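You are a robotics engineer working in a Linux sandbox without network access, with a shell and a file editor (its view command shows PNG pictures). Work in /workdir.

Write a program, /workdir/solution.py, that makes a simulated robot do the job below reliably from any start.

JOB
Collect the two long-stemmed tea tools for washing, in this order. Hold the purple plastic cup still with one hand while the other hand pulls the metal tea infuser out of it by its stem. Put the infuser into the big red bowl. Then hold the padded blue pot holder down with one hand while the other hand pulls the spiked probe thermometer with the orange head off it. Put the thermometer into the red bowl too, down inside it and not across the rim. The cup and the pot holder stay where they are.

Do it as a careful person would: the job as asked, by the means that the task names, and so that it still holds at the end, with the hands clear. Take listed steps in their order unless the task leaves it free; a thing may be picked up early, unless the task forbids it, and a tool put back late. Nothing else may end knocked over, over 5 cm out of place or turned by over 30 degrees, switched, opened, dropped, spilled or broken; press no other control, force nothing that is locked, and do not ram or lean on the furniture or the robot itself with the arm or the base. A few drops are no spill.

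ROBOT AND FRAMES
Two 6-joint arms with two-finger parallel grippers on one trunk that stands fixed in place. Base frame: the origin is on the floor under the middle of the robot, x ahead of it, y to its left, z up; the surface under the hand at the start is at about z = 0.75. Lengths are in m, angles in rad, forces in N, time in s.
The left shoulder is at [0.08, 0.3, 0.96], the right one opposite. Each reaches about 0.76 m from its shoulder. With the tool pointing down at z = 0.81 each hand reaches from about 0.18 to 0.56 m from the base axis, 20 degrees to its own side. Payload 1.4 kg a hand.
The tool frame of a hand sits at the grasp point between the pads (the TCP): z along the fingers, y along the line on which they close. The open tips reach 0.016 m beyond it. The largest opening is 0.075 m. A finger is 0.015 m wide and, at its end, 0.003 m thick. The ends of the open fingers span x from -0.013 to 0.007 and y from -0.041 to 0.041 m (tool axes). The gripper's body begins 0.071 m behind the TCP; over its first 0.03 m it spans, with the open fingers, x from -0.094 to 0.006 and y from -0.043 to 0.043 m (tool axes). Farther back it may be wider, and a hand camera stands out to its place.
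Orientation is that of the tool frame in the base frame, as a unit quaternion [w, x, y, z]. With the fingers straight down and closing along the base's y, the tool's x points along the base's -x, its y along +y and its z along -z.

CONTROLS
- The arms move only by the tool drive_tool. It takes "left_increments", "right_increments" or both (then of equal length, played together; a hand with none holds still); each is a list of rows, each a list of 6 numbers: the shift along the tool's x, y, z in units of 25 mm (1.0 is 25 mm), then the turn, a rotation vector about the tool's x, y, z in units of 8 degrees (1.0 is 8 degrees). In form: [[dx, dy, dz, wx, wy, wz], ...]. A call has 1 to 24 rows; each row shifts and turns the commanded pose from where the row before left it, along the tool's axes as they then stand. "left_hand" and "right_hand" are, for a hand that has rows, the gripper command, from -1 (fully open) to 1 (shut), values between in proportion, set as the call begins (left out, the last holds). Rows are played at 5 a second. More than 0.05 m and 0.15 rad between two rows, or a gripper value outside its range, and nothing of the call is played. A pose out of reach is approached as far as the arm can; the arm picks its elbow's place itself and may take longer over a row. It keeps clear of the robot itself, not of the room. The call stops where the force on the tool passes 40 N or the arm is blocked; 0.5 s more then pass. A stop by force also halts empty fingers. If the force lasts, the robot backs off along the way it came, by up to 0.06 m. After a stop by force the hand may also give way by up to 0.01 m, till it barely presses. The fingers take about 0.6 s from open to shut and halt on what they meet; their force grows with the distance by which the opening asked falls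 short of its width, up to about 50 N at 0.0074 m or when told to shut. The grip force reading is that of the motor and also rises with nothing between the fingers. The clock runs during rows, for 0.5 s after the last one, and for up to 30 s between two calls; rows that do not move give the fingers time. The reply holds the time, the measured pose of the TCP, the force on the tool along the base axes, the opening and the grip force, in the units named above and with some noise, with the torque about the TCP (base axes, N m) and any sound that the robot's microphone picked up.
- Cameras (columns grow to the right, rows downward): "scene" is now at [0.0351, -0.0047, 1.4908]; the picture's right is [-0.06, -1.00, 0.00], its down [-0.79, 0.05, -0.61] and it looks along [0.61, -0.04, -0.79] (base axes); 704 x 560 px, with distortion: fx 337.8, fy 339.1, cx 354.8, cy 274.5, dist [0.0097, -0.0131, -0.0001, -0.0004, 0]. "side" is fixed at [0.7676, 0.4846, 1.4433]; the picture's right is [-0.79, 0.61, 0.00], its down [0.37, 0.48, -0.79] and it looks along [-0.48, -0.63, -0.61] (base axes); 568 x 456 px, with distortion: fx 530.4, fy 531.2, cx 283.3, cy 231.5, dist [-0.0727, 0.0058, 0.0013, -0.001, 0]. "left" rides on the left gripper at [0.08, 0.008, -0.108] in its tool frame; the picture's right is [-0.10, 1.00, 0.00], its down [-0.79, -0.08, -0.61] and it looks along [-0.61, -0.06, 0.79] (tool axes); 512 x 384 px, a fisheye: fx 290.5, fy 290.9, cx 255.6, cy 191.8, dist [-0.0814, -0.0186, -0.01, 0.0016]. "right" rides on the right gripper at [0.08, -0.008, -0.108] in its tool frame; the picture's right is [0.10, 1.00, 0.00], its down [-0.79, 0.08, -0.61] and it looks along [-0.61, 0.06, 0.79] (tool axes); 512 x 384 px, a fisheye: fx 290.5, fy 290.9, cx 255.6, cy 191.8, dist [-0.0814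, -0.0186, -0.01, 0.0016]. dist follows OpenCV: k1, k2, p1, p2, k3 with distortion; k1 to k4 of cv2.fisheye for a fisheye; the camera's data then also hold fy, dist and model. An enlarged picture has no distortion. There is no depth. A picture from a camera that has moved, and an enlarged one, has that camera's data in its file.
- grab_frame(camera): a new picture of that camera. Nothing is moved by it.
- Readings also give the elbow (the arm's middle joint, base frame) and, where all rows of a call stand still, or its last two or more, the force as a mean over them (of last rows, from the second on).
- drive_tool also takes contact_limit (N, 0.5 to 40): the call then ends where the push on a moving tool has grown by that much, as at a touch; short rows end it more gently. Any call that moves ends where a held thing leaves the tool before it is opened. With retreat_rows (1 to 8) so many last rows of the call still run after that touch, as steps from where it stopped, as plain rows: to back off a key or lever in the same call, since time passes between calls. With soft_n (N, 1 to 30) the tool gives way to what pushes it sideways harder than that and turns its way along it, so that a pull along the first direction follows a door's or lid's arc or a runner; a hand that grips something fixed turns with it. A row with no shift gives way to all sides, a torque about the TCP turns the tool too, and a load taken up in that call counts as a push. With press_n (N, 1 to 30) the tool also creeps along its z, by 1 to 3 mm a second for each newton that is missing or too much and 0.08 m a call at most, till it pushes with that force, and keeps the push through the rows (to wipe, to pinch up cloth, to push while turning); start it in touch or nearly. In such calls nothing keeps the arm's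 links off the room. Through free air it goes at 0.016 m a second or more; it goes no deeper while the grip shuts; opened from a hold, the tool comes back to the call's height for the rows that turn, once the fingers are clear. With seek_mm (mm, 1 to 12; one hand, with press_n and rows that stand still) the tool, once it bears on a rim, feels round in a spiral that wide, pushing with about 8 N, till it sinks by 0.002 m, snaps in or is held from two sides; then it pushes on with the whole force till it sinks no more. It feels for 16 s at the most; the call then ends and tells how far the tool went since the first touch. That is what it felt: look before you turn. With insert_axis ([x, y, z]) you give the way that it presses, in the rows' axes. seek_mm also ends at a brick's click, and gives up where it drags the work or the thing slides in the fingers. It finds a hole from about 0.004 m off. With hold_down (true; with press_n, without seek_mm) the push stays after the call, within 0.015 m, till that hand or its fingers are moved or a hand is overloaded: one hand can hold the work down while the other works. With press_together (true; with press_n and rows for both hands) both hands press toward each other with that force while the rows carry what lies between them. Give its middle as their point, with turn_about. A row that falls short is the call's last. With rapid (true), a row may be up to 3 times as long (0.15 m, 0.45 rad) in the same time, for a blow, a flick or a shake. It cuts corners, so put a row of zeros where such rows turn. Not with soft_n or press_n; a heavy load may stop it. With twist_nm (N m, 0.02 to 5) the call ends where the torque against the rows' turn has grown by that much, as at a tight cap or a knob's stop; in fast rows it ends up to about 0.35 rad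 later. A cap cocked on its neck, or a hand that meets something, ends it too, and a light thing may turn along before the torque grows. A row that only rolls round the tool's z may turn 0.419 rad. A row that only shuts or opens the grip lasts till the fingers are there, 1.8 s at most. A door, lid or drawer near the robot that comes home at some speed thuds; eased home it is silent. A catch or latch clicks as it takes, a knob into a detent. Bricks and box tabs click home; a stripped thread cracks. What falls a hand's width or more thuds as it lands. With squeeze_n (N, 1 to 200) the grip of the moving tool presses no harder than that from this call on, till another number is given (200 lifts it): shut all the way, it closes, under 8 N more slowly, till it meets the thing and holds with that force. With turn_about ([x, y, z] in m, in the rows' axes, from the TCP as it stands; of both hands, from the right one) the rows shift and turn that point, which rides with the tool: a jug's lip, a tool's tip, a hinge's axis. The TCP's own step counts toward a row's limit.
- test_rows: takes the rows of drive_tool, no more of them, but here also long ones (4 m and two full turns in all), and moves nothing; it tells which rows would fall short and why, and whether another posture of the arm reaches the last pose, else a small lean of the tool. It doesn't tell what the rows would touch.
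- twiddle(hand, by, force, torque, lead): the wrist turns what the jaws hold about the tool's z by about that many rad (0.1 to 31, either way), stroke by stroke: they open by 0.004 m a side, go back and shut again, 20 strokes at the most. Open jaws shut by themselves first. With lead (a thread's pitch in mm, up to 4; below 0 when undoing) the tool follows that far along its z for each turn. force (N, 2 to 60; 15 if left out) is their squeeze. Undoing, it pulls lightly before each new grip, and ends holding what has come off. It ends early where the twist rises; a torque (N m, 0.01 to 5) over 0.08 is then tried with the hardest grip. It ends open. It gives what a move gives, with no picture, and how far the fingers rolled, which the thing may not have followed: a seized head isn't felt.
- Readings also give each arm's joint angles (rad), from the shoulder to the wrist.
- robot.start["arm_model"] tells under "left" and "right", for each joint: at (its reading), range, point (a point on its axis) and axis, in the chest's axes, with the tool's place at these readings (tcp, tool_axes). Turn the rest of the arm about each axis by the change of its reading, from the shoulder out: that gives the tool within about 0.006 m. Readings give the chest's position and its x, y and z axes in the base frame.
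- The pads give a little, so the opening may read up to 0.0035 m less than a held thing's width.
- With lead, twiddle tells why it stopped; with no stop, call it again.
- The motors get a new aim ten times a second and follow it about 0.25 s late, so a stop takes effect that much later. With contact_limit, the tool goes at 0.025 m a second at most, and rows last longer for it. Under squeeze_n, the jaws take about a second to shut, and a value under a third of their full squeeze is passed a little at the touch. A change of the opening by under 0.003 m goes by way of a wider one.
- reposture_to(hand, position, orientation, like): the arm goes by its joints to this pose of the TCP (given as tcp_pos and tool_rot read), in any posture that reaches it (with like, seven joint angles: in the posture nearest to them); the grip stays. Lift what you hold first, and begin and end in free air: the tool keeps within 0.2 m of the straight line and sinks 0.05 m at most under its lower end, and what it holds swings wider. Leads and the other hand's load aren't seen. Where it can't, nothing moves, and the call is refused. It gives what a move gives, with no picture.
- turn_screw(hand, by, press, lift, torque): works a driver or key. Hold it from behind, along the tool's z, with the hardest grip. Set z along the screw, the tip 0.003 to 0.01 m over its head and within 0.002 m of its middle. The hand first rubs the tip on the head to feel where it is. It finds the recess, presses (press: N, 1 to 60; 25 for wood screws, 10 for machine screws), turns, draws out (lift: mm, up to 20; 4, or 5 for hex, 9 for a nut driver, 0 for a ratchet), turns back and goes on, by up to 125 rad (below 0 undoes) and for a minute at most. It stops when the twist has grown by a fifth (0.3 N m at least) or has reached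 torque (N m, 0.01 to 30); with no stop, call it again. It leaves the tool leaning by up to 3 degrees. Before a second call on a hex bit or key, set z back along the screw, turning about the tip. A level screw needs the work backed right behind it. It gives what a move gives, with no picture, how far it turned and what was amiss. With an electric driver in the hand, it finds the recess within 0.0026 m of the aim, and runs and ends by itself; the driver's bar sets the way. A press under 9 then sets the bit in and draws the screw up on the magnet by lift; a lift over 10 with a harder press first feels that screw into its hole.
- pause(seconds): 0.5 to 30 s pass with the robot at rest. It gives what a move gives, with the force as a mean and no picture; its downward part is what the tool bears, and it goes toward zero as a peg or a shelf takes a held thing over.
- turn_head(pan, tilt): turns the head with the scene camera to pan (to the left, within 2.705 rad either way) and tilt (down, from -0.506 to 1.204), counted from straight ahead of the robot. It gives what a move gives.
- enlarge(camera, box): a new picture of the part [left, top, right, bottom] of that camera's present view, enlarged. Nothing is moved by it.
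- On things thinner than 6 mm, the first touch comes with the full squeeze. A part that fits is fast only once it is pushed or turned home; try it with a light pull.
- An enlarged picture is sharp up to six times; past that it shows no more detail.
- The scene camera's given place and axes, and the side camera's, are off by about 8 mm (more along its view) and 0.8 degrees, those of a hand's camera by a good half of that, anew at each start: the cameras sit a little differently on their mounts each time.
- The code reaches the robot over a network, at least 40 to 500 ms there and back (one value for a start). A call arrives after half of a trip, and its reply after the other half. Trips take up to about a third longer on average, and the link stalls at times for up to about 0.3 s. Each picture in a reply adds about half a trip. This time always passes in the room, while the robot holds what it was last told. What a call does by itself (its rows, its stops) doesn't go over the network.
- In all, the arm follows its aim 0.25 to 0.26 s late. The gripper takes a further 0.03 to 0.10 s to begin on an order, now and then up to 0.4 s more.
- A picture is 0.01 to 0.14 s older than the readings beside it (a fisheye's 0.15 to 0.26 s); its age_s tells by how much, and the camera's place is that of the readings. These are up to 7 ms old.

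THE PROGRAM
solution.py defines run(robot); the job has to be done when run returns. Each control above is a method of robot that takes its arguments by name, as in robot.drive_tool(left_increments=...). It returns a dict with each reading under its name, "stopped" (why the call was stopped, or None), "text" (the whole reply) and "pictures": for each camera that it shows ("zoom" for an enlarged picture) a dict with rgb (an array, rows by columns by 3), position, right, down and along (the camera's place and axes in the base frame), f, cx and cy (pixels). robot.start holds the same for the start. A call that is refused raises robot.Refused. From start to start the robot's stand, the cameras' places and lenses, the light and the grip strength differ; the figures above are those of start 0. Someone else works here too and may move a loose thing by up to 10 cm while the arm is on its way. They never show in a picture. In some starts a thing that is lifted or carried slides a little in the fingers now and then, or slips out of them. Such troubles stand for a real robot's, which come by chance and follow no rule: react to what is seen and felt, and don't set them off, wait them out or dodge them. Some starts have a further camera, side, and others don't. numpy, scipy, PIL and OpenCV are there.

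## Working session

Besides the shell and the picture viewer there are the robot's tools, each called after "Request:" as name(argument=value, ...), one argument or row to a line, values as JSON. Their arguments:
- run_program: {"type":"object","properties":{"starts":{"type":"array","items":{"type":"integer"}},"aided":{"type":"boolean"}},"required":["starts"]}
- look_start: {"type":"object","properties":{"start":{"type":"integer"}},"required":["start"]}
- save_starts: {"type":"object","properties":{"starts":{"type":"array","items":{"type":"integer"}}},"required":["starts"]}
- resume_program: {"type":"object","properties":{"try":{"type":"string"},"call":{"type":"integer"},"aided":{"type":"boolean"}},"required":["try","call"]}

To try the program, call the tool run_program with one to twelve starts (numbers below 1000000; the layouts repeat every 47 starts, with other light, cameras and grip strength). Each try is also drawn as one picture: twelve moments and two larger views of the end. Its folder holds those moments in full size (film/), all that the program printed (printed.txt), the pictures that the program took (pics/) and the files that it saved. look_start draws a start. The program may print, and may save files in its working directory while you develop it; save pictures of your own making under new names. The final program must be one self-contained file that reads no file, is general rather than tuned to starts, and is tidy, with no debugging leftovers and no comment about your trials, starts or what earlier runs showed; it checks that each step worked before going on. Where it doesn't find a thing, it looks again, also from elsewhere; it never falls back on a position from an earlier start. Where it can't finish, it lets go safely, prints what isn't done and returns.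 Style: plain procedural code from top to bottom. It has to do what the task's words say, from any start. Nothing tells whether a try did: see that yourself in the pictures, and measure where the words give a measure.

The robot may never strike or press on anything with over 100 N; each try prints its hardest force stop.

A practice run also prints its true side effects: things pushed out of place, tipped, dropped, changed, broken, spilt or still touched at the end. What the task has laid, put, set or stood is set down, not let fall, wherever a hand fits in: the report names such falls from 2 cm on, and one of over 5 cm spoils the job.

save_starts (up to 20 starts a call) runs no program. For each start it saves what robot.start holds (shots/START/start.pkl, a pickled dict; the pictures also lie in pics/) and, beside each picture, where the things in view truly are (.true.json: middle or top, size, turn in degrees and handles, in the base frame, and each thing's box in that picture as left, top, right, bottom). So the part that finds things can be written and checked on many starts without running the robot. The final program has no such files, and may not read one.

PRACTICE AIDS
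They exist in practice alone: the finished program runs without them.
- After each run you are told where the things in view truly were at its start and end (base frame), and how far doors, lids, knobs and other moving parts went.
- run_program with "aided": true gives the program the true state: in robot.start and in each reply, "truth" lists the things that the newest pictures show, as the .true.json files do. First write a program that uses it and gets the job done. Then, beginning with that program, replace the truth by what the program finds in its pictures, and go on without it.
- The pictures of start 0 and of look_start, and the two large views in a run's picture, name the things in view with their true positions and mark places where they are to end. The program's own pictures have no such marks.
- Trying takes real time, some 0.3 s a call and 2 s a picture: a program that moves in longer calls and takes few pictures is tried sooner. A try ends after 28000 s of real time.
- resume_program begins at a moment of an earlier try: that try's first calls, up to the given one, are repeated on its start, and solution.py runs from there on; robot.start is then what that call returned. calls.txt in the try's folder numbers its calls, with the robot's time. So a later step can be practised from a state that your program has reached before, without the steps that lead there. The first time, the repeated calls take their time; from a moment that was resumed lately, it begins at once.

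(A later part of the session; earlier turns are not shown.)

```bash
cd /workdir && cat src/5_job.py src/debug.py
```

```text
# ---------------------------------------------------------------- the infuser

def find_things(robot):
    """Finds the things with the head camera, from other directions too if need be."""
    for pan, tilt in ((0, 0.92), (0.4, 0.85), (-0.4, 0.85), (0, 0.7)):
        face(robot, pan, tilt)
        if len(survey(robot)) == len(things()):
            return
        for name in things():
            spot(S['overview'], name)
    if not S['found'] >= set(things()):
        raise Trouble('not found: ' + ', '.join(sorted(set(things()) - S['found'])))


def cup_pose(heading, pitch, height, back=0.0):
    return place('cup')[0] + height * UP - (0.012 + back) * level(heading), frame(heading, pitch)


def stem_pose(heading, pitch, up=0.0):
    R = frame(heading, pitch)
    return place('cup')[0] + (0.004 + STEM_GRIP + up) * UP - 0.007 * R[:, 2], R


def plan_pull(near=None):
    """How the left hand holds the cup and how the right hand takes the stem, so that both fit."""
    def cost(v):
        q, miss = posture('left', *cup_pose(*v[:3]))
        left, holding = parts('left', q, OPEN), body('left', q, 0.066)
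        gaps = [room(np.vstack(left[:2]), ['cup', 'infuser']), room(np.vstack(left[2:]))]
        misses = [miss, max(0, solve('left', *cup_pose(*v[:3], 0.03), q)[1] - 0.003)]
        q = S['model']['right']['at']
        for up in (0, 0.04, 0.07, 0.11):
            q, miss = solve('right', *stem_pose(*v[3:], up), q)
            right = parts('right', q, 0.005 if up else 0.016)
            gaps += [room(np.vstack(right[2:]), ['infuser']), gap(np.vstack(right), holding if up else np.vstack(left))]
            misses.append(max(0, miss - 0.08 * up))
        return penalty(gaps, misses) + 4 * (v[2] - 0.05) + 0.002 * v[3]

    v, value = search(cost, [(-110, -35), (12, 38), (0.05, 0.068), (0, 90), (-2, 14)], 300 if near is None else 100, near)
    print('plan_pull', v.round(3), round(value, 2))
    return v


def load(hand, name):
    """Notes that a tool, which lay at a known place, now rides in a hand."""
    p, R = pose(hand)
    S['load'][hand] = moved(S['lying'].pop(name), -p @ R, R.T)
    S[name] = hand
    del S['exit'][hand]


def pull_infuser(robot):
    """The left hand waits beside the cup, the right one comes round the stem, the left holds, the right pulls."""
    plan = plan_pull()
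    open_to(robot, 'left', OPEN)
    travel(robot, 'left', cup_pose(*plan[:3], 0.09)[0] + 0.1 * UP, frame(plan[0], 42))
    look(robot, 'left', 'cup')
    p, R = cup_pose(*plan[:3], 0.06)
    travel(robot, 'left', p + 0.01 * UP, R)
    look(robot, 'left', 'cup')

    open_to(robot, 'right', 0.04)
    radial = heading_of(place('cup')[0] - S['model']['right']['point'][1])
    for heading, back, up, pitch in ((radial, 0.2, 0.13, 50), (plan[3], 0.08, 0.09, 30)):
        travel(robot, 'right', stem_pose(heading, pitch, up)[0] - back * level(heading), frame(heading, pitch))
        look(robot, 'right', 'cup')
    plan = plan_pull(plan)
    travel(robot, 'right', *stem_pose(*plan[3:], 0.055))
    look(robot, 'left', 'cup')
    S['exit']['right'] = 0.03, 0.06 * UP
    straight(robot, 'right', *stem_pose(*plan[3:], 0.006))
    look(robot, 'right', 'cup')
    straight(robot, 'right', *stem_pose(*plan[3:]), within=0.003)
    open_to(robot, 'right', 0.016)

    S['exit']['left'] = OPEN, 0.012 * UP - 0.055 * level(plan[0])
    straight(robot, 'left', *cup_pose(*plan[:3], 0.028))
    look(robot, 'left', 'cup')
    straight(robot, 'left', *cup_pose(*plan[:3]), within=0.004)
    width = grip(robot, 'left', 9)
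    print('cup width', width)
    if not 0.052 < width < 0.072:
        raise Trouble('the cup is not in the grip')
    S['P'] = loosened(S['P'], 'cup', 0.1)
    look(robot, 'right', 'cup')
    straight(robot, 'right', *stem_pose(*plan[3:]), within=0.004)
    width = grip(robot, 'right', 40)
    print('stem width', width)
    if not 0.002 < width < 0.02:
        raise Trouble('the stem is not in the grip')
    take(robot, 'right')
    load('right', 'infuser')
    p, R = pose('right')
    straight(robot, 'right', p + 0.118 * UP, R, within=0.014)
    take(robot, 'right')
    park(robot, 'left')


# ---------------------------------------------------------------- the thermometer

def press_pose(u, v, heading, pitch, roll, up=0.0):
    foot, axes = place('pad')
    R = frame(heading, pitch, roll)
    corner = min((R @ [x, 0, 0.016] for x in (-0.011, 0.007)), key=lambda point: point[2])
    return foot + axes @ [u, v, PAD_TOP + up] - corner, R


def head_pose(pitch, up=0.0):
    foot, axes = place('head')
    R = frame(heading_of(axes[:, 0]), pitch)
    return foot - (0.004 + 0.3 * up) * axes[:, 0] + (0.002 + up - (R @ [0.007, 0, 0.016])[2]) * UP, R


def plan_lift():
    """Where the right hand presses on the pot holder and how the left hand takes the thermometer."""
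    def cost(v):
        q, miss = posture('right', *press_pose(*v[:5]))
        right = parts('right', q, 0)
        gaps = [room(np.vstack(right[:2]), ['pad', 'table']) - 0.006, room(np.vstack(right[2:])) - 0.004]
        misses = [miss, solve('right', *press_pose(*v[:5], 0.05), q)[1]]
        for up in (0, 0.04):
            q, miss = posture('left', *head_pose(v[5], up))
            left = parts('left', q, 0.05)
            gaps += [room(np.vstack(left[2:])), gap(np.vstack(left), np.vstack(right)) - 0.01]
            misses.append(miss)
        gaps.append(gap(S['lying']['thermometer'] + [0, 0, 0.04, 0], np.vstack(right)) - 0.006)
        return penalty(gaps, misses) + 3e-4 * (v[5] - 80) ** 2 + 4e-4 * (v[3] - 85) ** 2 + 20 * (v[0] ** 2 + v[1] ** 2)

    radial = heading_of(place('pad')[0] - S['model']['right']['point'][1])
    v, value = search(cost, [(-0.062, 0.062), (-0.062, 0.062), (radial - 60, radial + 60), (45, 90), (-140, 140), (60, 88)], 450)
    print('plan_lift', v.round(3), round(value, 2))
    return v[:5], v[5]


def hold_pad(robot, press):
    """Sets the shut fingertips on the pot holder and lets the joints' aims lead as far as a push of 5 N needs."""
    open_to(robot, 'right', 0)
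    travel(robot, 'right', *press_pose(*press, 0.07))
    before = layout()
    absorb(take(robot, 'right'), things())
    if 'pad' not in survey(robot) or np.linalg.norm(layout() - before, axis=1).max() > 0.02:
        raise Trouble('things have been moved')
    S['exit']['right'] = None, 0.05 * UP
    straight(robot, 'right', *press_pose(*press, 0.008), within=0.006)
    p, R = press_pose(*press)
    q = line('right', p, R)[-1]
    _, _, points, axes = true_chain('right', q)
    drive(robot, 'right', [q, q + np.insert(np.cross(axes, p - points) @ (-5 * UP) / STIFFNESS, 2, 0)], 0.004)
    off = pose('right')[0] - p
    print('press', off.round(4), S['slack']['right'].round(3), S['now']['right_ft_force'])
    if off[2] < -0.009 or np.linalg.norm(off) > 0.02:
        raise Trouble('the pot holder is not held down')


def lift_thermometer(robot):
    press, pitch = plan_lift()
    hold_pad(robot, press)
    open_to(robot, 'left', 0.05)
    for up in (0.09, 0.035):
        travel(robot, 'left', *head_pose(pitch, up))
        look(robot, 'left', 'head')
    S['exit']['left'] = 0.05, head_pose(pitch, 0.05)[0] - head_pose(pitch)[0]
    straight(robot, 'left', *head_pose(pitch), within=0.003)
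    width = grip(robot, 'left', 30)
    print('head width', width)
    if not 0.012 < width < 0.033:
        raise Trouble('the thermometer is not in the grip')
    S['P'] = loosened(S['P'], 'head', 0.1)
    absorb(take(robot, 'left'), ['head'])
    p, R = head_pose(pitch, 0.05)
    load('left', 'thermometer')
    straight(robot, 'left', p, R)
    take(robot, 'left')
    print('press after', pose('right')[0] - press_pose(*press)[0], S['now']['right_ft_force'])
    park(robot, 'right')


# ---------------------------------------------------------------- the bowl

def own_frame(spheres, shape):
    """Origin and axes of a tool's shape, given its spheres somewhere else."""
    a, b = shape[:, :3] - shape[:, :3].mean(0), spheres[:, :3] - spheres[:, :3].mean(0)
    R = Rotation.align_vectors(b, a)[0].as_matrix()
    return spheres[:, :3].mean(0) - R @ shape[:, :3].mean(0), R


def resting(shape, heading, slope, aside):
    """Origin and axes of a tool that lies at a slope in the bowl, as low as it can."""
    R = turn([0, 0, np.radians(heading)]) @ turn([0, -np.radians(slope), 0])
    spheres = moved(shape, aside * R[:, 1], R)
    shifts = np.outer(np.linspace(-0.1, 0.0, 101), level(heading))
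    r = np.linalg.norm(spheres[:, :2] + shifts[:, None, :2], axis=2)
    wall = np.interp(r + 0.7 * spheres[:, 3], *BOWL_INSIDE.T, right=1)
    heights = (wall + 0.8 * spheres[:, 3] - spheres[:, 2]).max(1)
    return place('bowl')[0] + aside * R[:, 1] + shifts[heights.argmin()] + heights.min() * UP, R


def lay_pose(hand, shape, heading, slope, aside, lean, up=0.0):
    origin, R = resting(shape, heading, slope, aside)
    held_at, held_axes = own_frame(S['load'][hand], shape)
    across = held_axes[:, 0]
    upward = unit(across[2] * across - UP)
    tool = R @ turn([np.radians(lean), 0, 0]) @ np.array([across, np.cross(upward, across), upward])
    return origin + up * UP - min(0.003 + 0.3 * up, 0.01) * level(heading) - tool @ held_at, tool


def lay_in_bowl(robot, name, shape, slopes, opening):
    hand = S[name]

    def cost(v):
        q, miss = posture(hand, *lay_pose(hand, shape, *v))
        groups = parts(hand, q, opening)
        q, miss_above = solve(hand, *lay_pose(hand, shape, *v, 0.07), q)
        gaps = [room(np.vstack(groups[:-1])) - 0.004, room(body(hand, q)), room(groups[-1], ['bowl', 'table'])]
        return penalty(gaps, [miss, miss_above]) + 0.01 * (v[1] - slopes[0]) + 2e-4 * v[3] ** 2 + 500 * v[2] ** 2

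    v, value = search(cost, [(-180, 180), slopes, (-0.015, 0.015), (-25, 25)])
    print('lay', v.round(3), round(value, 2))
    travel(robot, hand, *lay_pose(hand, shape, *v, 0.11))
    look(robot, hand, 'bowl')
    straight(robot, hand, *lay_pose(hand, shape, *v, 0.04), step=0.012)
    look(robot, hand, 'bowl')
    S['exit'][hand] = None, 0.07 * UP
    straight(robot, hand, *lay_pose(hand, shape, *v, 0.014), within=0.005)
    for up in np.arange(0.004, -0.02, -0.006):
        p, R = lay_pose(hand, shape, *v, up)
        drive(robot, hand, line(hand, p, R), 0.004)
        print('   lower', round(up, 3), (pose(hand)[0] - p).round(4), S['now'][hand + '_ft_force'])
        if pose(hand)[0][2] - p[2] > 0.005:
            break
    drive(robot, hand, [joints(hand)])
    take(robot, hand)
    S['lying'][name] = moved(S['load'].pop(hand), *pose(hand))
    S[name] = 'bowl'
    open_to(robot, hand, opening)
    take(robot, hand)
    back_out(robot, hand)
    take(robot, hand)
    park(robot, hand)


# ---------------------------------------------------------------- the job

def begin(robot):
    start = robot.start
    S.update(now=start, chest=np.array(start['chest position']), x=np.zeros(52), P=np.eye(52), load={}, lying={}, exit={},
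             found=set(), infuser='cup', thermometer='out', slack={hand: np.zeros(7) for hand in OTHER},
             model={hand: {key: np.array(value, float) for key, value in start['arm_model'][hand].items()} for hand in OTHER})
    S['eye'] = {hand: find_eye(hand, start['pictures'][hand]) for hand in OTHER}
    S['looked'] = {hand: joints(hand) for hand in OTHER}
    for hand in OTHER:
        reset(hand, 0, ARM_SPREAD)
        p, R = pose(hand)
        drive(robot, hand, [posture(hand, p + 0.07 * UP, R)[0], park_posture(hand)])
        settle(hand)


def next_step(robot):
    if S['infuser'] == 'cup':
        pull_infuser(robot)
    elif S['infuser'] in OTHER:
        lay_in_bowl(robot, 'infuser', INFUSER, (12, 30), 0.026)
    elif S['infuser'] != 'bowl':
        raise Trouble('the infuser is lost')
    elif S['thermometer'] == 'out':
        survey(robot)
        lift_thermometer(robot)
    else:
        lay_in_bowl(robot, 'thermometer', THERMOMETER, (13, 16), 0.04)


def recover(robot):
    for name in ('infuser', 'thermometer'):
        if S[name] in OTHER and S['now'][S[name] + '_gripper_width'] < 0.002:
            take(robot, S[name])
            del S['load'][S[name]]
            S[name] = 'out'
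    for hand in OTHER:
        back_out(robot, hand)
    for hand in OTHER:
        if hand not in S['load']:
            park(robot, hand)
    find_things(robot)


def run(robot):
    begin(robot)
    find_things(robot)
    troubles = 0
    while S['thermometer'] != 'bowl' and troubles < 3:
        try:
            next_step(robot)
        except Trouble as trouble:
            print('TROUBLE', trouble)
            troubles += 1
            recover(robot)
    table_picture(robot)


# ================= development hooks =================
import pickle as _pk, time as _time, traceback as _tb
_LOG = []; _STATES = {}; _last = [None]
import copy as _copy
def _snap():
    return _copy.deepcopy({k: v for k, v in S.items() if k not in ('now', 'overview', 'truth', 'fits') and not k.startswith('picture')})
class _Rec:
    def __init__(self, robot):
        self._r = robot; self.start = robot.start; self.Refused = robot.Refused; self.n = 0
    def __getattr__(self, name):
        f = getattr(self._r, name)
        def g(**k):
            _last[0] = _snap(); r = f(**k); self.n += 1; S['n'] = self.n
            for t in r.get('truth') or []:
                o = S.get('truth', {}).get(t['name'])
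                if o and 'centre' in t and t['name'] in ('purple plastic cup', 'popcorn bowl', 'pot holder') and np.linalg.norm(np.subtract(t['centre'], o['centre'])) > 0.004: print('   [%d] TRUTH MOVED' % self.n, t['name'], o['centre'], t['centre'])
            if 'heard' in r.get('text', ''): print('   [%d]' % self.n, [l for l in r['text'].split('\n') if 'heard' in l])
            if r.get('truth'): S['truth'] = {**S.get('truth', {}), **{t['name']: t for t in r['truth'] if 'centre' in t}}
            if r.get('stopped'): print('   [%d] STOPPED' % self.n, r['stopped'])
            _LOG.append((name, k, dict(r)))
            _STATES[self.n - 1] = _last[0]; _last[0] = None
            return r
        return g
_absorb = absorb
_fit = fit
def fit(picture, seen, P):
    r = _fit(picture, seen, P); S['fits'].append((round(r[0]), {k: round(float(v), 1) for k, v in r[3].items()})); return r
def absorb(picture, names, *a):
    S['fits'] = []; x0 = S['x'].copy(); t = _time.process_time()
    h = picture['camera']; p0 = pose(h)[0] if h != 'scene' else 0
    r = _absorb(picture, names, *a)
    d = {n: (1000 * (S['x'] - x0)[SLOT[n]][:3]).round().astype(int).tolist() for n in r}
    print('   [%s] %s' % (S.get('n'), h), 'dtcp', (1000 * (pose(h)[0] - p0)).round().tolist() if h != 'scene' else '', d, S['fits'][:1], len(S['fits']), S['fits'][-1:] if len(S['fits']) > 1 else '')
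    return r
_straight = straight
def straight(robot, hand, p, R, **k):
    n0 = S.get('n')
    _straight(robot, hand, p, R, **k)
    a, b = pose(hand)
    print('   [%s-%s] straight %s' % (n0 + 1, S.get('n'), hand), p.round(3), 'err', (1000 * (a - p)).round(1), np.degrees(turn_vector(b @ R.T)).round(1), 'room %.3f gap %.3f' % (room(np.vstack(parts(hand, joints(hand), 0.03)[2:8])), gap(body('left'), body('right'))))
_next = next_step
def next_step(robot):
    print('STEP at call', S.get('n'), S['infuser'], S['thermometer'], 't', S['now']['t']); _next(robot)
_run = run
def run(robot):
    np.set_printoptions(suppress=True, linewidth=200)
    try:
        _run(_Rec(robot))
    except Exception:
        print(_tb.format_exc())
    print('cpu', _time.process_time(), 'est', {n: S['x'][SLOT[n]].round(4).tolist() for n in ('cup', 'bowl', 'pad', 'head')})
    _pk.dump((dict(robot.start), _LOG, _STATES), open('log.pkl', 'wb'))
```

```bash
cd /workdir && cat dev/fake.py; echo ------; cat dev/q6.py; echo ------; cat dev/replay.py; echo -----; cat dev/pics.py; echo ----; cat dev/show.py; ls runs dev
```

```text
"""kinematic stand-in with flat-colour pictures, to catch coding and planning errors"""
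import pickle,sys,time,glob,copy,numpy as np,cv2
from scipy.spatial.transform import Rotation
src=''.join(open(f).read() for f in sorted(glob.glob('/workdir/src/[0-9]_*.py')))
def module(debug=False):
    g={};exec(compile(src+(open('/workdir/src/debug.py').read().replace("_pk.dump(","(lambda *a:0)(").replace("open('log.pkl', 'wb')","0") if debug else ''),'solution.py','exec'),g);return g
class Fake:
    class Refused(Exception):pass
    def __init__(s,n,seed,move=None):
        s.T=T=module();s.start=st=pickle.load(open(f'/workdir/shots/{n}/start.pkl','rb'));S=s.S=T['S'];rng=np.random.default_rng(seed)
        S.update(now=dict(st),chest=np.array(st['chest position']),x=np.zeros(len(T['SLOT']) and max(v.stop for v in T['SLOT'].values())),load={},lying={},infuser='cup',thermometer='out',model={h:{k:np.array(v,float) for k,v in st['arm_model'][h].items()} for h in('left','right')})
        S['eye']={h:T['find_eye'](h,st['pictures'][h]) for h in('left','right')}
        cup=np.array([(0.61,0.05),(0.66,0.15),(0.61,0.15),(0.66,0.10),(0.61,0.10)][n%5]);SL=T['SLOT']
        for h in('left','right'):S['x'][SL[h]][:9]=rng.normal(size=9)*T['ARM_SPREAD'][:9]*0.7
        S['x'][SL['scene']]=rng.normal(size=6)*T['SCENE_SPREAD']*0.6
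        S['x'][SL['cup']]=[*cup,0.75,0];S['x'][SL['bowl']]=[*(cup+[-0.16,-0.2]),0.754,0]
        S['x'][SL['pad']]=[*(cup+[-0.191,0.019]),0.75,0];S['x'][SL['head']]=[*(cup+[-0.18,0.064]),0.762,-np.pi/2]
        s.move=move;T['update_lying']();s.n=0;s.worst={};s.head=(0,0.92)
    def reply(s,**k): return dict(copy.copy(s.S['now']),**{'stopped':None,'text':'','pictures':{},**k})
    def turn_head(s,pan,tilt): s.head=pan,tilt;return s.reply()
    def pause(s,seconds): return s.reply()
    def drive_tool(s,**k):
        T,S=s.T,s.S;s.n+=1
        for h in('left','right'):
            rows=k.get(h+'_increments')
            if rows is None:continue
            assert 1<=len(rows)<=24
            if h+'_hand' in k:
                w=(1-k[h+'_hand'])/2*0.075;p,R=T['pose'](h)
                if h in S['load'] and w>S['now'][h+'_gripper_width']:
                    nm='infuser' if S['infuser']==h else 'thermometer';S['lying'][nm]=T['moved'](S['load'].pop(h),p,R);S[nm]='bowl';print('   FAKE release',nm,'gap to bowl %.4f'%T['room'](S['lying'][nm],['infuser','thermometer','table']))
                if 'squeeze_n' in k and w==0:
                    for nm,P,ww in(('cup',T['place']('cup')[0]+[0,0,0.06],0.063),('infuser',T['place']('cup')[0]+[0,0,0.112],0.004),('thermometer',T['place']('head')[0]+[0,0,0.016],0.026)):
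                        if np.linalg.norm(P-p)<0.025:
                            w=ww;print('   FAKE grip',nm,((P-p)@R*1000).round(1))
                            if nm!='cup':S['load'][h]=T['moved'](S['lying'].pop(nm),-p@R,R.T);S[nm]=h
                S['now'][h+'_gripper_width']=w
            q=T['joints'](h);slack=s.__dict__.setdefault(h,np.zeros(7));aim=q+slack;p,R=T['chain'](h,aim)[:2]
            for r in rows:
                r=np.array(r);assert np.linalg.norm(r[:3])*0.025<=0.05 and np.linalg.norm(r[3:])*np.radians(8)<=0.15
                p=p+R@r[:3]*0.025;R=R@T['turn'](r[3:]*np.radians(8))
                for it in range(8):
                    a,A,pts,ax=T['chain'](h,aim);J=np.vstack([np.cross(ax,a-pts).T,0.2*ax.T])
                    aim=aim+np.insert(np.linalg.solve(J.T@J+1e-6*np.eye(6),J.T@np.r_[p-a,0.2*T['turn_vector'](R@A.T)]),2,0)
                b=T['friction_band'](h,q);q0=q;q=np.clip(q,aim-b,aim+b)
                if h=='right' and S['now'][h+'_gripper_width']<0.001 and T['parts'](h,q,0)[0][:,2].min()<0.762:q=q0
                if h in S['load'] and T['room'](T['parts'](h,q,0)[-1],['table','cup','pad'])<-0.002 and T['pose'](h)[0][2]>T['true_chain'](h,q)[0][2]:q=q0
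                S['now'][h+'_joint angles']=q.round(3)
                g=T['parts'](h,q,S['now'][h+'_gripper_width']);o=T['body'](T['OTHER'][h])
                for nm,v in(('body',T['room'](np.vstack(g[2:8]))),('fingers',T['room'](np.vstack(g[:2]),['cup','infuser','thermometer','pad','table'])),('hands',T['gap'](np.vstack(g),o))):
                    if v<s.worst.get((h,nm),(1,))[0]:s.worst[h,nm]=(round(float(v),4),s.n)
            s.__dict__[h]=aim-q
            if s.move:
                nm,d=s.move;P=T['place'](nm)[0]
                if np.linalg.norm(T['pose'](h)[0]-P)<0.17:
                    for m in(['pad','head'] if nm=='pad' else [nm]):S['x'][T['SLOT'][m]][:2]+=d
                    T['update_lying']();s.move=None;print('   FAKE moved',nm,d)
        return s.reply()
    def draw(s,pic,cam):
        T,S=s.T,s.S;pic=dict(pic,camera=cam);im=np.zeros(pic['rgb'].shape,np.uint8);im[:]=(110,85,75);pos=T['viewpoint'](pic)[0]
        it=[(9,T['shape_at']('pad'),(50,90,200)),(np.linalg.norm(T['place']('cup')[0]-pos),T['shape_at']('cup'),(90,50,120)),(np.linalg.norm(T['place']('bowl')[0]-pos),T['shape_at']('bowl'),(200,60,40))]
        if S['thermometer']=='out':
            d=np.linalg.norm(T['place']('head')[0]-pos);it+=[(d,T['shape_at']('head'),(200,60,40)),(d,T['skin'](S['lying']['thermometer'][-12:]),(150,150,150))]
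        for h in('left','right'):
            g=T['parts'](h,T['joints'](h),S['now'][h+'_gripper_width'])
            it+=[(np.linalg.norm(x[:,:3].mean(0)-pos),T['skin'](x),(40,40,40)) for x in(g[:3]+g[8:] if h==cam else g)]
        for d,P,c in sorted(it,key=lambda x:-x[0]):im[cv2.erode(T['silhouette'](pic,P),np.ones((2,2),np.uint8))>0]=c
        pic['rgb']=im;del pic['camera'];return pic
    def scene(s):
        R=s.T['frame'](np.degrees(s.head[0]),np.degrees(s.head[1]))
        return dict(rgb=np.zeros((560,704,3),np.uint8),position=np.array([0.035,0,1.49]),right=-R[:,1],down=R[:,0],along=R[:,2],f=338.,cx=352.,cy=280.)
    def grab_frame(s,camera): return s.reply(pictures={camera:s.draw(s.scene() if camera=='scene' else s.start['pictures'][camera],camera)})
    def enlarge(s,camera,box):
        c=s.scene();k=704/(box[2]-box[0]);c.update(f=338*k,cx=(352-box[0])*k,cy=(280-box[1])*k,rgb=np.zeros((int((box[3]-box[1])*k),704,3),np.uint8))
        return s.reply(pictures={'zoom':s.draw(c,camera)})
if __name__=='__main__':
    mv=(sys.argv[3],np.array(sys.argv[4:6],float)) if len(sys.argv)>3 else None
    f=Fake(int(sys.argv[1]),int(sys.argv[2]),mv);module(True)['run'](f);print(f.worst)
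------
"""free camera fits against the true things of each moment"""
import sys;A=sys.argv[1:];sys.argv=sys.argv[:1]
__name__='x'
exec(open('/workdir/dev/replay.py').read())
fit=_fit
def truth_set(t):
    c=t['purple plastic cup']['centre'];b=t['popcorn bowl']['centre'];h=t['probe thermometer']['centre'];p=t['pot holder']['centre']
    reset('cup',[c[0],c[1],0.75,0],[5e-4]*4);reset('bowl',[b[0],b[1],0.754,0],[5e-4]*4);reset('head',[h[0],h[1]+0.058,0.762,-np.pi/2],[5e-4,5e-4,5e-4,0.01]);reset('pad',[p[0]-0.0105,p[1],0.75,0],[1e-3]*4)
out=[]
for run in A:
    st,log,states=pickle.load(open(f'runs/{run}/log.pkl','rb'));print(run)
    replay(run,0);tr={}
    for t in st['truth']:
        if 'centre' in t:tr[t['name']]=t
    items=[(0,h,st['pictures'][h],st,dict(tr),None) for h in OTHER];now=st
    for i,(n,k,r) in enumerate(log,1):
        if 'left_tcp_pos' in r:now=r
        for t in r.get('truth') or []:
            if 'centre' in t:tr[t['name']]=t
        if n=='grab_frame' and k['camera'] in OTHER:items.append((i,k['camera'],r['pictures'][k['camera']],now,dict(tr),states.get(i)))
    for i,h,pic,now,t,state in sorted(items,key=lambda a:(a[1],a[0])):
        S['now']=now;pic=dict(pic,camera=h);pic['colours']=colour_masks(pic);S['load']=state['load'] if state else {}
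        q=joints(h);truth_set(t);reset(h,0,[1e-5]*9+[0.01]*3+[0.08]*3)
        names=['cup','bowl']+['head']*bool(t['probe thermometer']['centre'][2]<0.771)
        seen=outlines(pic,names)
        if not seen:continue
        r=fit(pic,seen,S['P'])
        S['x']=r[1];p,R=pose(h);p0,R0,pts,ax=chain(h,q)
        sd=np.sqrt(np.diag(r[2])[SLOT[h]][9:]);w=turn_vector(R@R0.T)
        if len(seen)<2:continue
        print('%3d'%i,h[0],'q',q[JOINTS].round(2),'dp',((p-p0)*1000).round(),'tool',((p-p0)@R0*1000).round(),'dR',np.degrees(w).round(1),'tool',np.degrees(w@R0).round(1),'w456',np.degrees(np.linalg.solve(ax[3:].T,w)).round(1),'c',round(r[0]),''.join(n[0] for n in seen),'sd %.1f %.1f'%(sd[:3].max()*1000,np.degrees(sd[3:].max())))
------
"""feeds a logged try to the estimator; overlays for chosen calls"""
import pickle,sys,glob,numpy as np,cv2
from PIL import Image
np.set_printoptions(suppress=True,linewidth=200,precision=3)
src=''.join(open(f).read() for f in sorted(glob.glob('/workdir/src/[0-9]_*.py')))+open('/workdir/src/debug.py').read()
exec(compile(src,'solution.py','exec'),globals())
def overlay(pic,k=2,arms=True):
    im=cv2.resize((255*(pic['rgb']/255.)**0.6).astype(np.uint8),None,fx=k,fy=k,interpolation=cv2.INTER_CUBIC)
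    pos,ax=viewpoint(pic)
    def dots(P,c):
        Q=(P-pos)@ax.T;Q=Q[Q[:,2]>0.4*np.linalg.norm(Q,axis=1)]
        for u,v in (to_pixels(pic,Q)+0.5)*k-0.5:cv2.circle(im,(int(round(u)),int(round(v))),1,c,-1)
    for n in things():dots(shape_at(n),(0,255,0))
    for s in S['lying'].values():dots(s[:,:3],(255,255,255))
    if arms:
      for h in OTHER:
        g=parts(h,joints(h),S['now'][h+'_gripper_width'])
        for x,c in zip(g[:3]+[g[4]]+g[8:],[(255,255,0),(255,128,0),(0,255,255),(255,0,255),(255,255,255)]):
            if h!=pic['camera'] or arms>1:dots(x[:,:3],c)
    for n,r in outlines(pic,things()).items():
        for u,v in (to_pixels(pic,r)+0.5)*k-0.5:cv2.circle(im,(int(round(u)),int(round(v))),2,(255,0,0) if n=='cup' else (0,0,255),-1)
    return im
def replay(run,upto=999,each=None):
    st,log=pickle.load(open(f'/workdir/runs/{run}/log.pkl','rb'))[:2]
    class R0: start=st
    d=globals()['drive'];globals()['drive']=lambda *a,**k:0
    begin(R0);globals()['drive']=d
    for i,(n,k,r) in enumerate(log[:upto],1):
        S['n']=i
        if 'left_tcp_pos' in r:S['now']=r
        if n=='turn_head':reset('scene',0,SCENE_SPREAD)
        if n=='drive_tool' and 'squeeze_n' in k and k.get('right_hand')==1 and S['infuser']=='cup' and r['right_gripper_width']>0.002:S['exit']['right']=0;load('right','infuser')
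        elif n=='drive_tool' and 'squeeze_n' in k and k.get('left_hand')==1 and 0.02<r['left_gripper_width']<0.035 and S['thermometer']=='out':S['exit']['left']=0;load('left','thermometer')
        elif n=='drive_tool':
            for h in OTHER:
                if h in S['load'] and k.get(h+'_hand',1)<1:
                    nm='infuser' if S['infuser']==h else 'thermometer';S['lying'][nm]=moved(S['load'].pop(h),*pose(h));S[nm]='bowl'
        if n in('grab_frame','enlarge'):
            pic=dict(r['pictures']['zoom' if n=='enlarge' else k['camera']],camera=k['camera']);pic['colours']=colour_masks(pic)
            if k['camera']=='scene':
                if n=='grab_frame':S['overview']=pic;continue
                for nm in things():spot(pic,nm)
                absorb(pic,things())
            else:absorb(pic,[x for x in things() if x!='pad'])
            if each:each(i,pic)
if __name__=='__main__':
    want=[int(a) for a in sys.argv[2:]];ims=[]
    replay(sys.argv[1],max(want),lambda i,pic:i in want and ims.append(overlay(pic)))
    H=max(i.shape[0] for i in ims);W=max(i.shape[1] for i in ims);c=2 if len(ims)>1 else 1
    M=np.zeros((H*((len(ims)+c-1)//c),W*c,3),np.uint8)
    for j,im in enumerate(ims):M[j//c*H:j//c*H+im.shape[0],j%c*W:j%c*W+im.shape[1]]=im
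    Image.fromarray(M).save('/workdir/dev/m.png')
-----
import pickle,sys,numpy as np,cv2
from PIL import Image
ims=[]
for a in sys.argv[2:]:
    run,calls=a.split(':');st,log=pickle.load(open(f'/workdir/runs/{run}/log.pkl','rb'))[:2]
    for c in calls.split(','):
        p=list(log[int(c)-1][2]['pictures'].values())[-1];im=(255*(p['rgb']/255.)**0.65).astype(np.uint8)
        k=min(512/im.shape[1],384/im.shape[0]);im=cv2.resize(im,None,fx=k,fy=k,interpolation=cv2.INTER_AREA);o=np.zeros((384,512,3),np.uint8);o[:im.shape[0],:im.shape[1]]=im
        cv2.putText(o,run+':'+c,(3,14),0,0.5,(255,255,0),1);ims.append(o)
c=int(sys.argv[1]);ims+=[ims[0]*0]*(-len(ims)%c)
Image.fromarray(np.vstack([np.hstack(ims[i:i+c]) for i in range(0,len(ims),c)])).save('/workdir/dev/m.png')
----
import pickle,sys,numpy as np
np.set_printoptions(suppress=True,linewidth=200,precision=3)
st,log=pickle.load(open(f'runs/{sys.argv[1]}/log.pkl','rb'))[:2]
h=sys.argv[2]
for i in range(int(sys.argv[3]),int(sys.argv[4])+1):
    n,k,r=log[i-1]
    rows=k.get(h+'_increments')
    print(i,n,{a:(b if 'incr' not in a else len(b)) for a,b in k.items()},'sum',np.sum(rows,0) if rows else '')
    if n=='drive_tool':
        print('      t',r['t'],r[h+'_tcp_pos'],r[h+'_joint angles'],'F',r[h+'_ft_force'],r[h+'_gripper_width'],[l for l in r['text'].split('\n') if not l.startswith(('left','right','chest','head','t:'))])
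dev:
c1.py
col.py
e1.py
e2.py
e3.py
e4.py
e5.py
e6.py
e6b.py
e7.py
e8.py
fake.py
g0.png
g1.png
g2.png
g3.png
g4.png
g5.png
handeye.py
j1.py
k1.py
lib.py
lib2.py
m.png
m0.png
m1.png
m2.png
main.py
mont.py
p1.py
p2.py
pics.py
q1.py
q2.py
q3.py
q4.py
q5.py
q6.py
replay.py
shape.py
show.py
summ.py
views.pkl
views2.pkl

runs:
002_start0
003_start0
004_start1
004_start5
005_start1
005_start3
006_start10
006_start6
006_start9
007_start0
007_start1
008_start0
008_start1
008_start2
009_start2
010_start2
011_start0
011_start1
011_start2
012_start2
```

```bash
cd /workdir && python3 dev/q6.py 011_start0 011_start1 011_start2 012_start2 2>&1 | cut -c1-230; cat runs/011_start1/printed.txt | cut -c1-220
```

```text
011_start0
  0 l q [-0.    0.46  1.63  1.04  1.58 -0.  ] dp [-0.  0.  2.] tool [ 0.  1. -2.] dR [ 0.5  1.6 -0.4] tool [-0.5  1.6  0.4] w456 [ 1.6  0.5 -0.4] c 11 cbh sd 3.9 0.5
  8 l q [ 0.04  1.04  0.61  1.45  0.68 -1.55] dp [ 2.  2. -3.] tool [ 3.  2. -0.] dR [ 0.2  1.8 -0.6] tool [ 1.6  0.2 -1.1] w456 [ 2.5  0.1 -0.9] c 10 cbh sd 1.5 0.3
 10 l q [ 0.1   1.18  0.83  0.82  0.47 -1.23] dp [ 3.  4. -4.] tool [ 5.  3. -2.] dR [ 1.   2.2 -0.2] tool [ 1.1  1.1 -1.8] w456 [ 3.2  0.7 -1. ] c 10 cb sd 1.1 0.4
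 17 l q [ 0.1   1.18  0.83  0.82  0.47 -1.23] dp [ 2.  4. -5.] tool [ 6.  2. -2.] dR [ 0.9  2.3 -0.3] tool [ 1.3  1.  -1.9] w456 [ 3.4  0.5 -1.1] c 10 cb sd 1.1 0.4
 25 l q [ 0.15  1.31  0.61  0.88  0.46 -1.24] dp [ 1.  7. -4.] tool [ 6.  1. -4.] dR [ 1.2  1.9 -0. ] tool [ 0.9  1.2 -1.7] w456 [ 2.7  0.8 -0.7] c 15 cb sd 1.6 0.5
 63 l q [ 0.35  0.44  1.71  0.79  1.17 -1.18] dp [ 0.  6. -3.] tool [7. 0. 0.] dR [ 1.   1.9 -0.5] tool [ 2.   1.  -0.3] w456 [ 2.4  0.2 -0.6] c 14 cbh sd 1.7 0.4
 65 l q [ 0.39  0.55  1.77  0.6   1.18 -1.14] dp [ 1.  6. -2.] tool [ 7.  1. -0.] dR [ 1.3  2.  -0.4] tool [ 2.   1.3 -0.4] w456 [ 2.5  0.3 -0.5] c 10 cbh sd 1.3 0.4
 75 l q [1.   0.66 1.25 0.56 1.85 0.18] dp [ 5.  8. -9.] tool [8. 9. 7.] dR [ 3.3  1.1 -0.9] tool [-0.6  2.8  2.1] w456 [ 3.   0.1 -1.2] c 15 cb sd 1.3 0.6
 77 l q [1.   0.71 1.44 0.29 1.86 0.19] dp [  3.   9. -10.] tool [10.  8.  6.] dR [ 3.4  1.2 -1.6] tool [-0.2  2.9  2.7] w456 [ 3.  -0.3 -1.8] c 11 cb sd 1.2 0.5
 82 l q [0.99 0.79 1.46 0.16 1.86 0.21] dp [  4.   9. -11.] tool [10.  9.  7.] dR [ 3.4  1.  -1.5] tool [-0.3  2.7  2.7] w456 [ 2.9 -0.2 -1.9] c 14 cb sd 0.8 0.4
 84 l q [0.99 0.79 1.46 0.16 1.86 0.21] dp [  4.  10. -11.] tool [10.  9.  7.] dR [ 3.5  0.9 -1.5] tool [-0.4  2.7  2.8] w456 [ 2.9 -0.2 -2. ] c 15 cb sd 0.8 0.4
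 86 l q [0.99 0.7  1.34 0.37 1.86 0.2 ] dp [  4.   9. -12.] tool [11.  8.  7.] dR [ 3.2  0.9 -1.3] tool [-0.4  2.5  2.4] w456 [ 2.7 -0.1 -1.7] c 12 cb sd 1.0 0.4
  0 r q [-0.    0.47  1.63  1.04  1.56 -0.  ] dp [-3. -2.  1.] tool [ 3. -2. -1.] dR [ 1.8 -0.6 -5. ] tool [-1.8 -0.7  5. ] w456 [-0.7 -1.8  5. ] c 29 cb sd 3.6 0.8
 13 r q [ 0.56  0.2   1.64  0.6   1.55 -0.02] dp [-1. -1.  0.] tool [ 1.  0. -1.] dR [ 2.   1.3 -2.6] tool [-0.2 -0.1  3.5] w456 [-0.1 -0.2  3.6] c 7 cb sd 3.1 0.7
 38 r q [ 0.44  0.6   1.17  1.22  1.36 -1.12] dp [-2. -5.  3.] tool [ 4.  2. -4.] dR [ 1.1  1.1 -4.1] tool [-0.  -0.9  4.3] w456 [-0.4 -0.9  4.4] c 8 cb sd 2.1 0.6
 40 r q [ 0.44  0.61  1.44  0.96  1.35 -1.13] dp [-1. -4.  4.] tool [ 3.  1. -5.] dR [ 1.3  0.9 -3.3] tool [ 0.  -1.2  3.5] w456 [-0.6 -1.1  3.6] c 13 cb sd 1.7 0.6
 47 r q [ 0.46  0.71  1.51  0.79  1.35 -1.09] dp [ -1. -10.   4.] tool [ 9.  1. -7.] dR [ 1.3  1.  -2.5] tool [-0.3 -1.2  2.7] w456 [-0.3 -1.2  2.7] c 20 cb sd 2.8 0.7
 51 r q [ 0.46  0.64  1.36  1.03  1.35 -1.09] dp [-1. -5.  3.] tool [ 4.  1. -5.] dR [ 1.4  1.2 -3.4] tool [-0.4 -1.4  3.6] w456 [-0.3 -1.5  3.7] c 13 cb sd 1.8 0.6
 57 r q [ 0.92  0.45  1.88  0.56  1.64 -1.99] dp [ 0. -6.  1.] tool [ 2.  5. -2.] dR [ 1.1  3.3 -4.6] tool [-0.5 -2.5  5.2] w456 [ 1.4 -2.1  5.3] c 29 bh sd 1.9 2.6
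011_start1
  0 l q [-0.    0.46  1.62  1.05  1.58 -0.  ] dp [-0. -1.  2.] tool [ 0. -1. -2.] dR [ 0.4 -0.2  1.8] tool [-0.4 -0.2 -1.8] w456 [-0.2  0.4  1.8] c 8 bh sd 3.6 0.9
  8 l q [-0.15  1.07  0.6   1.48  0.68 -1.57] dp [0. 2. 1.] tool [ 0.  1. -3.] dR [-0.6  0.9  1.2] tool [-0.3 -0.5 -1.6] w456 [-0.5 -0.5  2. ] c 13 cbh sd 1.4 0.3
 10 l q [-0.07  1.33  0.59  0.9   0.52 -1.23] dp [-1.  5.  1.] tool [ 1. -0. -5.] dR [0.  1.7 1.2] tool [-0.3  0.5 -2. ] w456 [-0.2  0.5  2.2] c 7 cb sd 1.1 0.5
 17 l q [-0.07  1.33  0.59  0.9   0.52 -1.23] dp [-1.  4.  2.] tool [ 1. -0. -5.] dR [0.3 2.  1.1] tool [-0.1  0.8 -2.1] w456 [0.4 0.8 1.8] c 6 cb sd 1.1 0.5
 25 l q [-0.01  1.3   0.71  0.68  0.54 -1.08] dp [-2.  6.  1.] tool [ 2. -0. -6.] dR [0.5 1.9 1.4] tool [-0.4  1.  -2.2] w456 [0.2 1.  2. ] c 14 cb sd 1.1 0.5
 66 l q [ 0.06  0.62  1.43  1.05  1.14 -1.54] dp [-1.  2.  1.] tool [ 1. -1. -2.] dR [-0.4  0.3  1.8] tool [-0.5 -0.3 -1.7] w456 [-0.5 -0.3  1.9] c 12 cbh sd 1.8 0.4
 68 l q [ 0.11  0.7   1.52  0.86  1.15 -1.49] dp [-1.  3.  2.] tool [ 2. -1. -3.] dR [-0.   0.6  1.5] tool [-0.1 -0.  -1.6] w456 [-0.1 -0.   1.7] c 9 cbh sd 1.3 0.4
 78 l q [ 0.61  0.48  1.54  0.48  1.44 -0.34] dp [-1.  4. -3.] tool [5. 1. 0.] dR [-1.2 -0.2  1.1] tool [-0.3 -1.  -1.3] w456 [-1.  -0.   1.5] c 17 cb sd 1.3 0.6
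 80 l q [ 0.61  0.58  1.65  0.26  1.45 -0.34] dp [-1.  1. -3.] tool [ 3. -1.  1.] dR [-1.1  0.2  0. ] tool [ 0.5 -0.7 -0.6] w456 [-0.5 -0.8  0.6] c 17 cb sd 1.1 0.6
 85 l q [ 0.61  0.66  1.68  0.12  1.46 -0.33] dp [-0.  4. -3.] tool [4. 1. 0.] dR [-0.5  0.6 -0.2] tool [ 0.7 -0.  -0.4] w456 [ 0.2 -0.7  0.3] c 15 cb sd 1.0 0.5
 87 l q [ 0.61  0.66  1.68  0.12  1.46 -0.33] dp [-0.  4. -3.] tool [5. 2. 1.] dR [-0.5  0.5 -0.1] tool [ 0.6 -0.2 -0.4] w456 [ 0.  -0.6  0.4] c 15 cb sd 1.1 0.5
 89 l q [ 0.61  0.55  1.57  0.34  1.46 -0.33] dp [-1.  4. -4.] tool [5. 1. 1.] dR [-0.9  0.4  0.6] tool [ 0.2 -0.4 -1.1] w456 [-0.3 -0.3  1.1] c 19 cb sd 1.0 0.5
 13 r q [ 0.64  0.63  1.03  0.79  1.56 -0.02] dp [ 1. -8. -5.] tool [ 7. -7.  2.] dR [-2.4  1.9 -0.9] tool [1.1 3.  0.3] w456 [3.  1.2 0.2] c 29 cbh sd 2.1 0.4
 39 r q [0.53 0.93 0.61 1.15 1.61 0.08] dp [-1. -4. -4.] tool [ 4. -3.  2.] dR [-2.9  1.3 -1.1] tool [2.4 2.5 0.1] w456 [2.7 2.2 0.2] c 10 cb sd 2.0 0.6
 41 r q [0.52 0.9  0.95 0.85 1.61 0.1 ] dp [-1. -6. -3.] tool [ 4. -5.  1.] dR [-1.9  1.9 -0.7] tool [1.2 2.5 0.3] w456 [2.6 1.  0.4] c 11 cb sd 1.7 0.6
 54 r q [0.52 0.97 0.74 0.99 1.62 0.1 ] dp [-2. -6. -3.] tool [ 5. -5.  1.] dR [-1.8  1.4 -1. ] tool [1.5 2.  0.5] w456 [2.1 1.3 0.6] c 5 cb sd 1.9 0.6
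 60 r q [ 0.96  0.85  1.2   0.8   1.63 -1.79] dp [  4. -12.  -8.] tool [ 7. 11.  6.] dR [-2.8  0.6 -0.9] tool [-2.9  0.7  0.4] w456 [2.7 1.4 0.5] c 14 bh sd 1.7 2.3
011_start2
  0 l q [-0.    0.46  1.63  1.04  1.57 -0.  ] dp [-2.  0.  5.] tool [ 2.  0. -5.] dR [0.1 4.7 1.7] tool [-0.1  4.7 -1.7] w456 [4.7 0.1 1.7] c 7 bh sd 3.8 0.9
  8 l q [-0.11  1.04  0.61  1.29  0.71 -1.6 ] dp [-18.  -1. -33.] tool [ 21. -25.  18.] dR [-1.6 11.1  0.8] tool [ 6.7 -0.4 -9. ] w456 [10.2 -0.2  1.3] c 38 cbh sd 1.2 0.3
 22 l q [-0.12  0.99  0.6   1.29  0.71 -1.74] dp [-16.   0. -34.] tool [ 19. -28.  17.] dR [-1.7 10.5  0.9] tool [ 6.  -1.3 -8.7] w456 [ 9.4 -0.2  1.6] c 40 cbh sd 1.4 0.3
  0 r q [-0.    0.47  1.63  1.04  1.57 -0.  ] dp [-5. -7. 10.] tool [  5.  -7. -10.] dR [ 2.7  2.4 -3.4] tool [-2.7  2.4  3.4] w456 [ 2.4 -2.7  3.4] c 37 cb sd 3.9 1.2
Traceback (most recent call last):
  File "/workdir/dev/q6.py", line 11, in <module>
    st,log,states=pickle.load(open(f'runs/{run}/log.pkl','rb'));print(run)
                              ~~~~^^^^^^^^^^^^^^^^^^^^^^^^^^^^
FileNotFoundError: [Errno 2] No such file or directory: 'runs/012_start2/log.pkl'
   [5] scene dtcp  {'cup': [3, -8, 0], 'bowl': [-10, -1, 0], 'pad': [45, -1, 0], 'head': [8, -1, -1]} [(35, {'cup': 0.4, 'bowl': 0.9, 'pad': 0.3, 'head': 0.5})] 1 
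STEP at call 5 cup out t 7.8
plan_pull [-75.817  27.937   0.054  62.079   3.232] 0.84
   [8] left dtcp [-4.0, 7.0, 1.0] {'cup': [5, -11, 0], 'bowl': [3, -10, 0], 'head': [5, -10, 0]} [(13, {'cup': 0.3, 'bowl': 0.3, 'head': 0.5})] 1 
   [10] left dtcp [-1.0, 0.0, -0.0] {'cup': [1, 0, 0], 'bowl': [1, 0, 0]} [(8, {'cup': 0.5, 'bowl': 0.3})] 1 
   [13] right dtcp [-4.0, -7.0, -5.0] {'cup': [0, 0, 0], 'bowl': [0, 0, 0], 'head': [0, 0, 0]} [(28, {'cup': 0.8, 'bowl': 0.4, 'head': 0.8})] 1 
   [15] right dtcp [-1.0, 4.0, -4.0] {'cup': [-1, -2, 0]} [(8, {'cup': 0.4})] 1 
plan_pull [-74.295  27.664   0.054  65.163   4.326] 0.72
   [17] left dtcp [0.0, -0.0, -0.0] {'cup': [0, 1, 0], 'bowl': [0, 0, 0]} [(7, {'cup': 0.5, 'bowl': 0.4})] 1 
   [18-18] straight right [0.653 0.146 0.869] err [-1.5  1.7 -3.5] [-0.  -0.1  0.3] room 0.018 gap 0.046
   [19] right dtcp [2.0, -4.0, -1.0] {'cup': [-1, 0, 0]} [(9, {'cup': 0.5})] 1 
   [20-22] straight right [0.653 0.147 0.862] err [ 0.1 -1.9 -3. ] [-0.4  0.1 -0.3] room 0.013 gap 0.048
   [24-24] straight left [0.645 0.191 0.804] err [-1.3 -1.7 -1.9] [-0.1 -0.  -0.4] room 0.009 gap 0.035
   [25] left dtcp [-1.0, 1.0, -0.0] {'cup': [0, 0, 0], 'bowl': [-1, 0, 0]} [(15, {'cup': 0.6, 'bowl': 0.4})] 1 
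   [26-26] straight left [0.653 0.164 0.804] err [ 2.  -1.2 -1. ] [-0.3 -0.3 -0.1] room 0.010 gap 0.012
cup width 0.0628
   [28] right dtcp [0.0, -0.0, -2.0] {'cup': [-1, -1, 0]} [(10, {'cup': 0.5})] 1 
   [29-30] straight right [0.652 0.145 0.862] err [-0.5 -1.1 -1.4] [-0.1  0.2  0.1] room 0.014 gap 0.007
stem width 0.005
   [33-33] straight right [0.653 0.145 0.983] err [-5.2 -0.6 -6.5] [-0.3  0.8 -0.2] room 0.030 gap 0.005
STEP at call 37 right out t 77.7
lay [22.32  25.904  0.    -0.456] 0.17
   [39] right dtcp [-0.0, 3.0, 4.0] {'cup': [1, 0, 0], 'bowl': [0, 0, 0]} [(14, {'cup': 0.6, 'bowl': 0.4})] 1 
   [40-40] straight right [ 0.52  -0.038  0.872] err [ 1.8  1.9 -0.4] [ 0.2 -0.2  0. ] room 0.030 gap 0.317
   [41] right dtcp [-1.0, 1.0, 1.0] {'cup': [0, 0, 0], 'bowl': [1, 0, 0]} [(12, {'cup': 0.6, 'bowl': 0.2})] 1 
   [42-44] straight right [ 0.523 -0.037  0.846] err [ 1.  -0.5  0.5] [ 0.1 -0.1 -0.1] room 0.030 gap 0.320
   lower 0.004 [0.0011 0.0024 0.0012] [-0.5, -1.0, 0.9]
   lower -0.002 [ 0.0006 -0.0002 -0.0011] [-6.1, -3.5, -0.3]
   lower -0.008 [-0.0005 -0.      0.0026] [-3.1, -1.9, 1.6]
   lower -0.014 [ 0.     -0.      0.0044] [-1.6, -0.1, 2.4]
STEP at call 55 bowl out t 114.4
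   [56] scene dtcp  {'cup': [1, 0, 0], 'bowl': [1, 0, 0], 'pad': [1, 0, 0], 'head': [1, 0, 0]} [(34, {'cup': 0.5, 'bowl': 0.8, 'pad': 0.3, 'head': 0.3})] 1 
plan_lift [  -0.062    0.053   37.423   74.677 -119.087   65.277] 0.31
   [60] right dtcp [2.0, -0.0, -3.0] {'bowl': [0, 0, 0], 'pad': [0, -1, 1], 'head': [0, 0, 0]} [(12, {'bowl': 0.3, 'pad': 0.4, 'head': 0.5})] 1 
   [61] scene dtcp  {'cup': [0, 0, 0], 'bowl': [0, 0, 0], 'pad': [0, 0, 0]} [(47, {'cup': 0.3, 'bowl': 0.5, 'pad': 0.3})] 4 [(46, {'cup': 0.3, 'bowl': 0.5, 'pad': 0.1})]
   [62-62] straight right [0.415 0.102 0.788] err [-2.7 -2.  -3.4] [-0.4  0.1  0.2] room 0.030 gap 0.169
press [-0.0035 -0.0019 -0.0044] [-0.004  0.045  0.     0.012  0.043 -0.022  0.009] [1.0, 2.4, 6.5]
   [66] left dtcp [2.0, -1.0, 1.0] {'cup': [-1, 0, 0], 'bowl': [0, 0, 0], 'head': [0, 0, 0]} [(13, {'cup': 0.6, 'bowl': 0.4, 'head': 0.3})] 1 
   [68] left dtcp [-1.0, 0.0, -0.0] {'cup': [0, 0, 0], 'bowl': [0, 0, 0], 'head': [0, 0, 0]} [(10, {'cup': 0.5, 'bowl': 0.4, 'head': 0.3})] 1 
   [69-69] straight left [0.476 0.221 0.781] err [-1.2 -1.   0.3] [-0.2 -0.1 -0.2] room 0.030 gap 0.034
head width 0.0274
   [71] left dtcp [0.0, 0.0, 1.0] {'head': [-1, 0, 0]} [(3, {'head': 0.3})] 1 
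   [72-72] straight left [0.475 0.236 0.831] err [-3.2  1.2 -2. ] [0.2 1.  0.3] room 0.030 gap 0.051
press after [-0.0030071  -0.0030748  -0.00506523] [-0.2, 0.8, 6.8]
STEP at call 76 bowl left t 171.9
lay [-54.669  13.      0.013   5.579] 2.21
   [78] left dtcp [-2.0, -1.0, -3.0] {'cup': [0, -1, 0], 'bowl': [1, 0, 0]} [(20, {'cup': 0.9, 'bowl': 0.4})] 1 
   [79-79] straight left [0.468 0.01  0.859] err [ 2.2 -1.   2.5] [0.1 0.1 0.2] room 0.030 gap 0.303
   [80] left dtcp [-1.0, -2.0, -1.0] {'cup': [0, 0, 0], 'bowl': [1, 0, 0]} [(21, {'cup': 0.9, 'bowl': 0.4})] 1 
   [81-81] straight left [0.47  0.008 0.833] err [ 1.6 -1.  -0.1] [-0.6 -0.4 -0. ] room 0.019 gap 0.314
   lower 0.004 [ 0.0005 -0.0022  0.002 ] [-3.0, 2.1, 2.9]
   lower -0.002 [ 0.0037 -0.0024  0.0077] [-3.2, 1.9, 3.1]
cpu 28.396266578 est {'cup': [0.655, 0.1497, 0.75, 0.1728], 'bowl': [0.4956, -0.049, 0.7538, 1.5994], 'pad': [0.4628, 0.1699, 0.7513, 1.563], 'head': [0.4747, 0.2164, 0.7612, 4.7148]}
```

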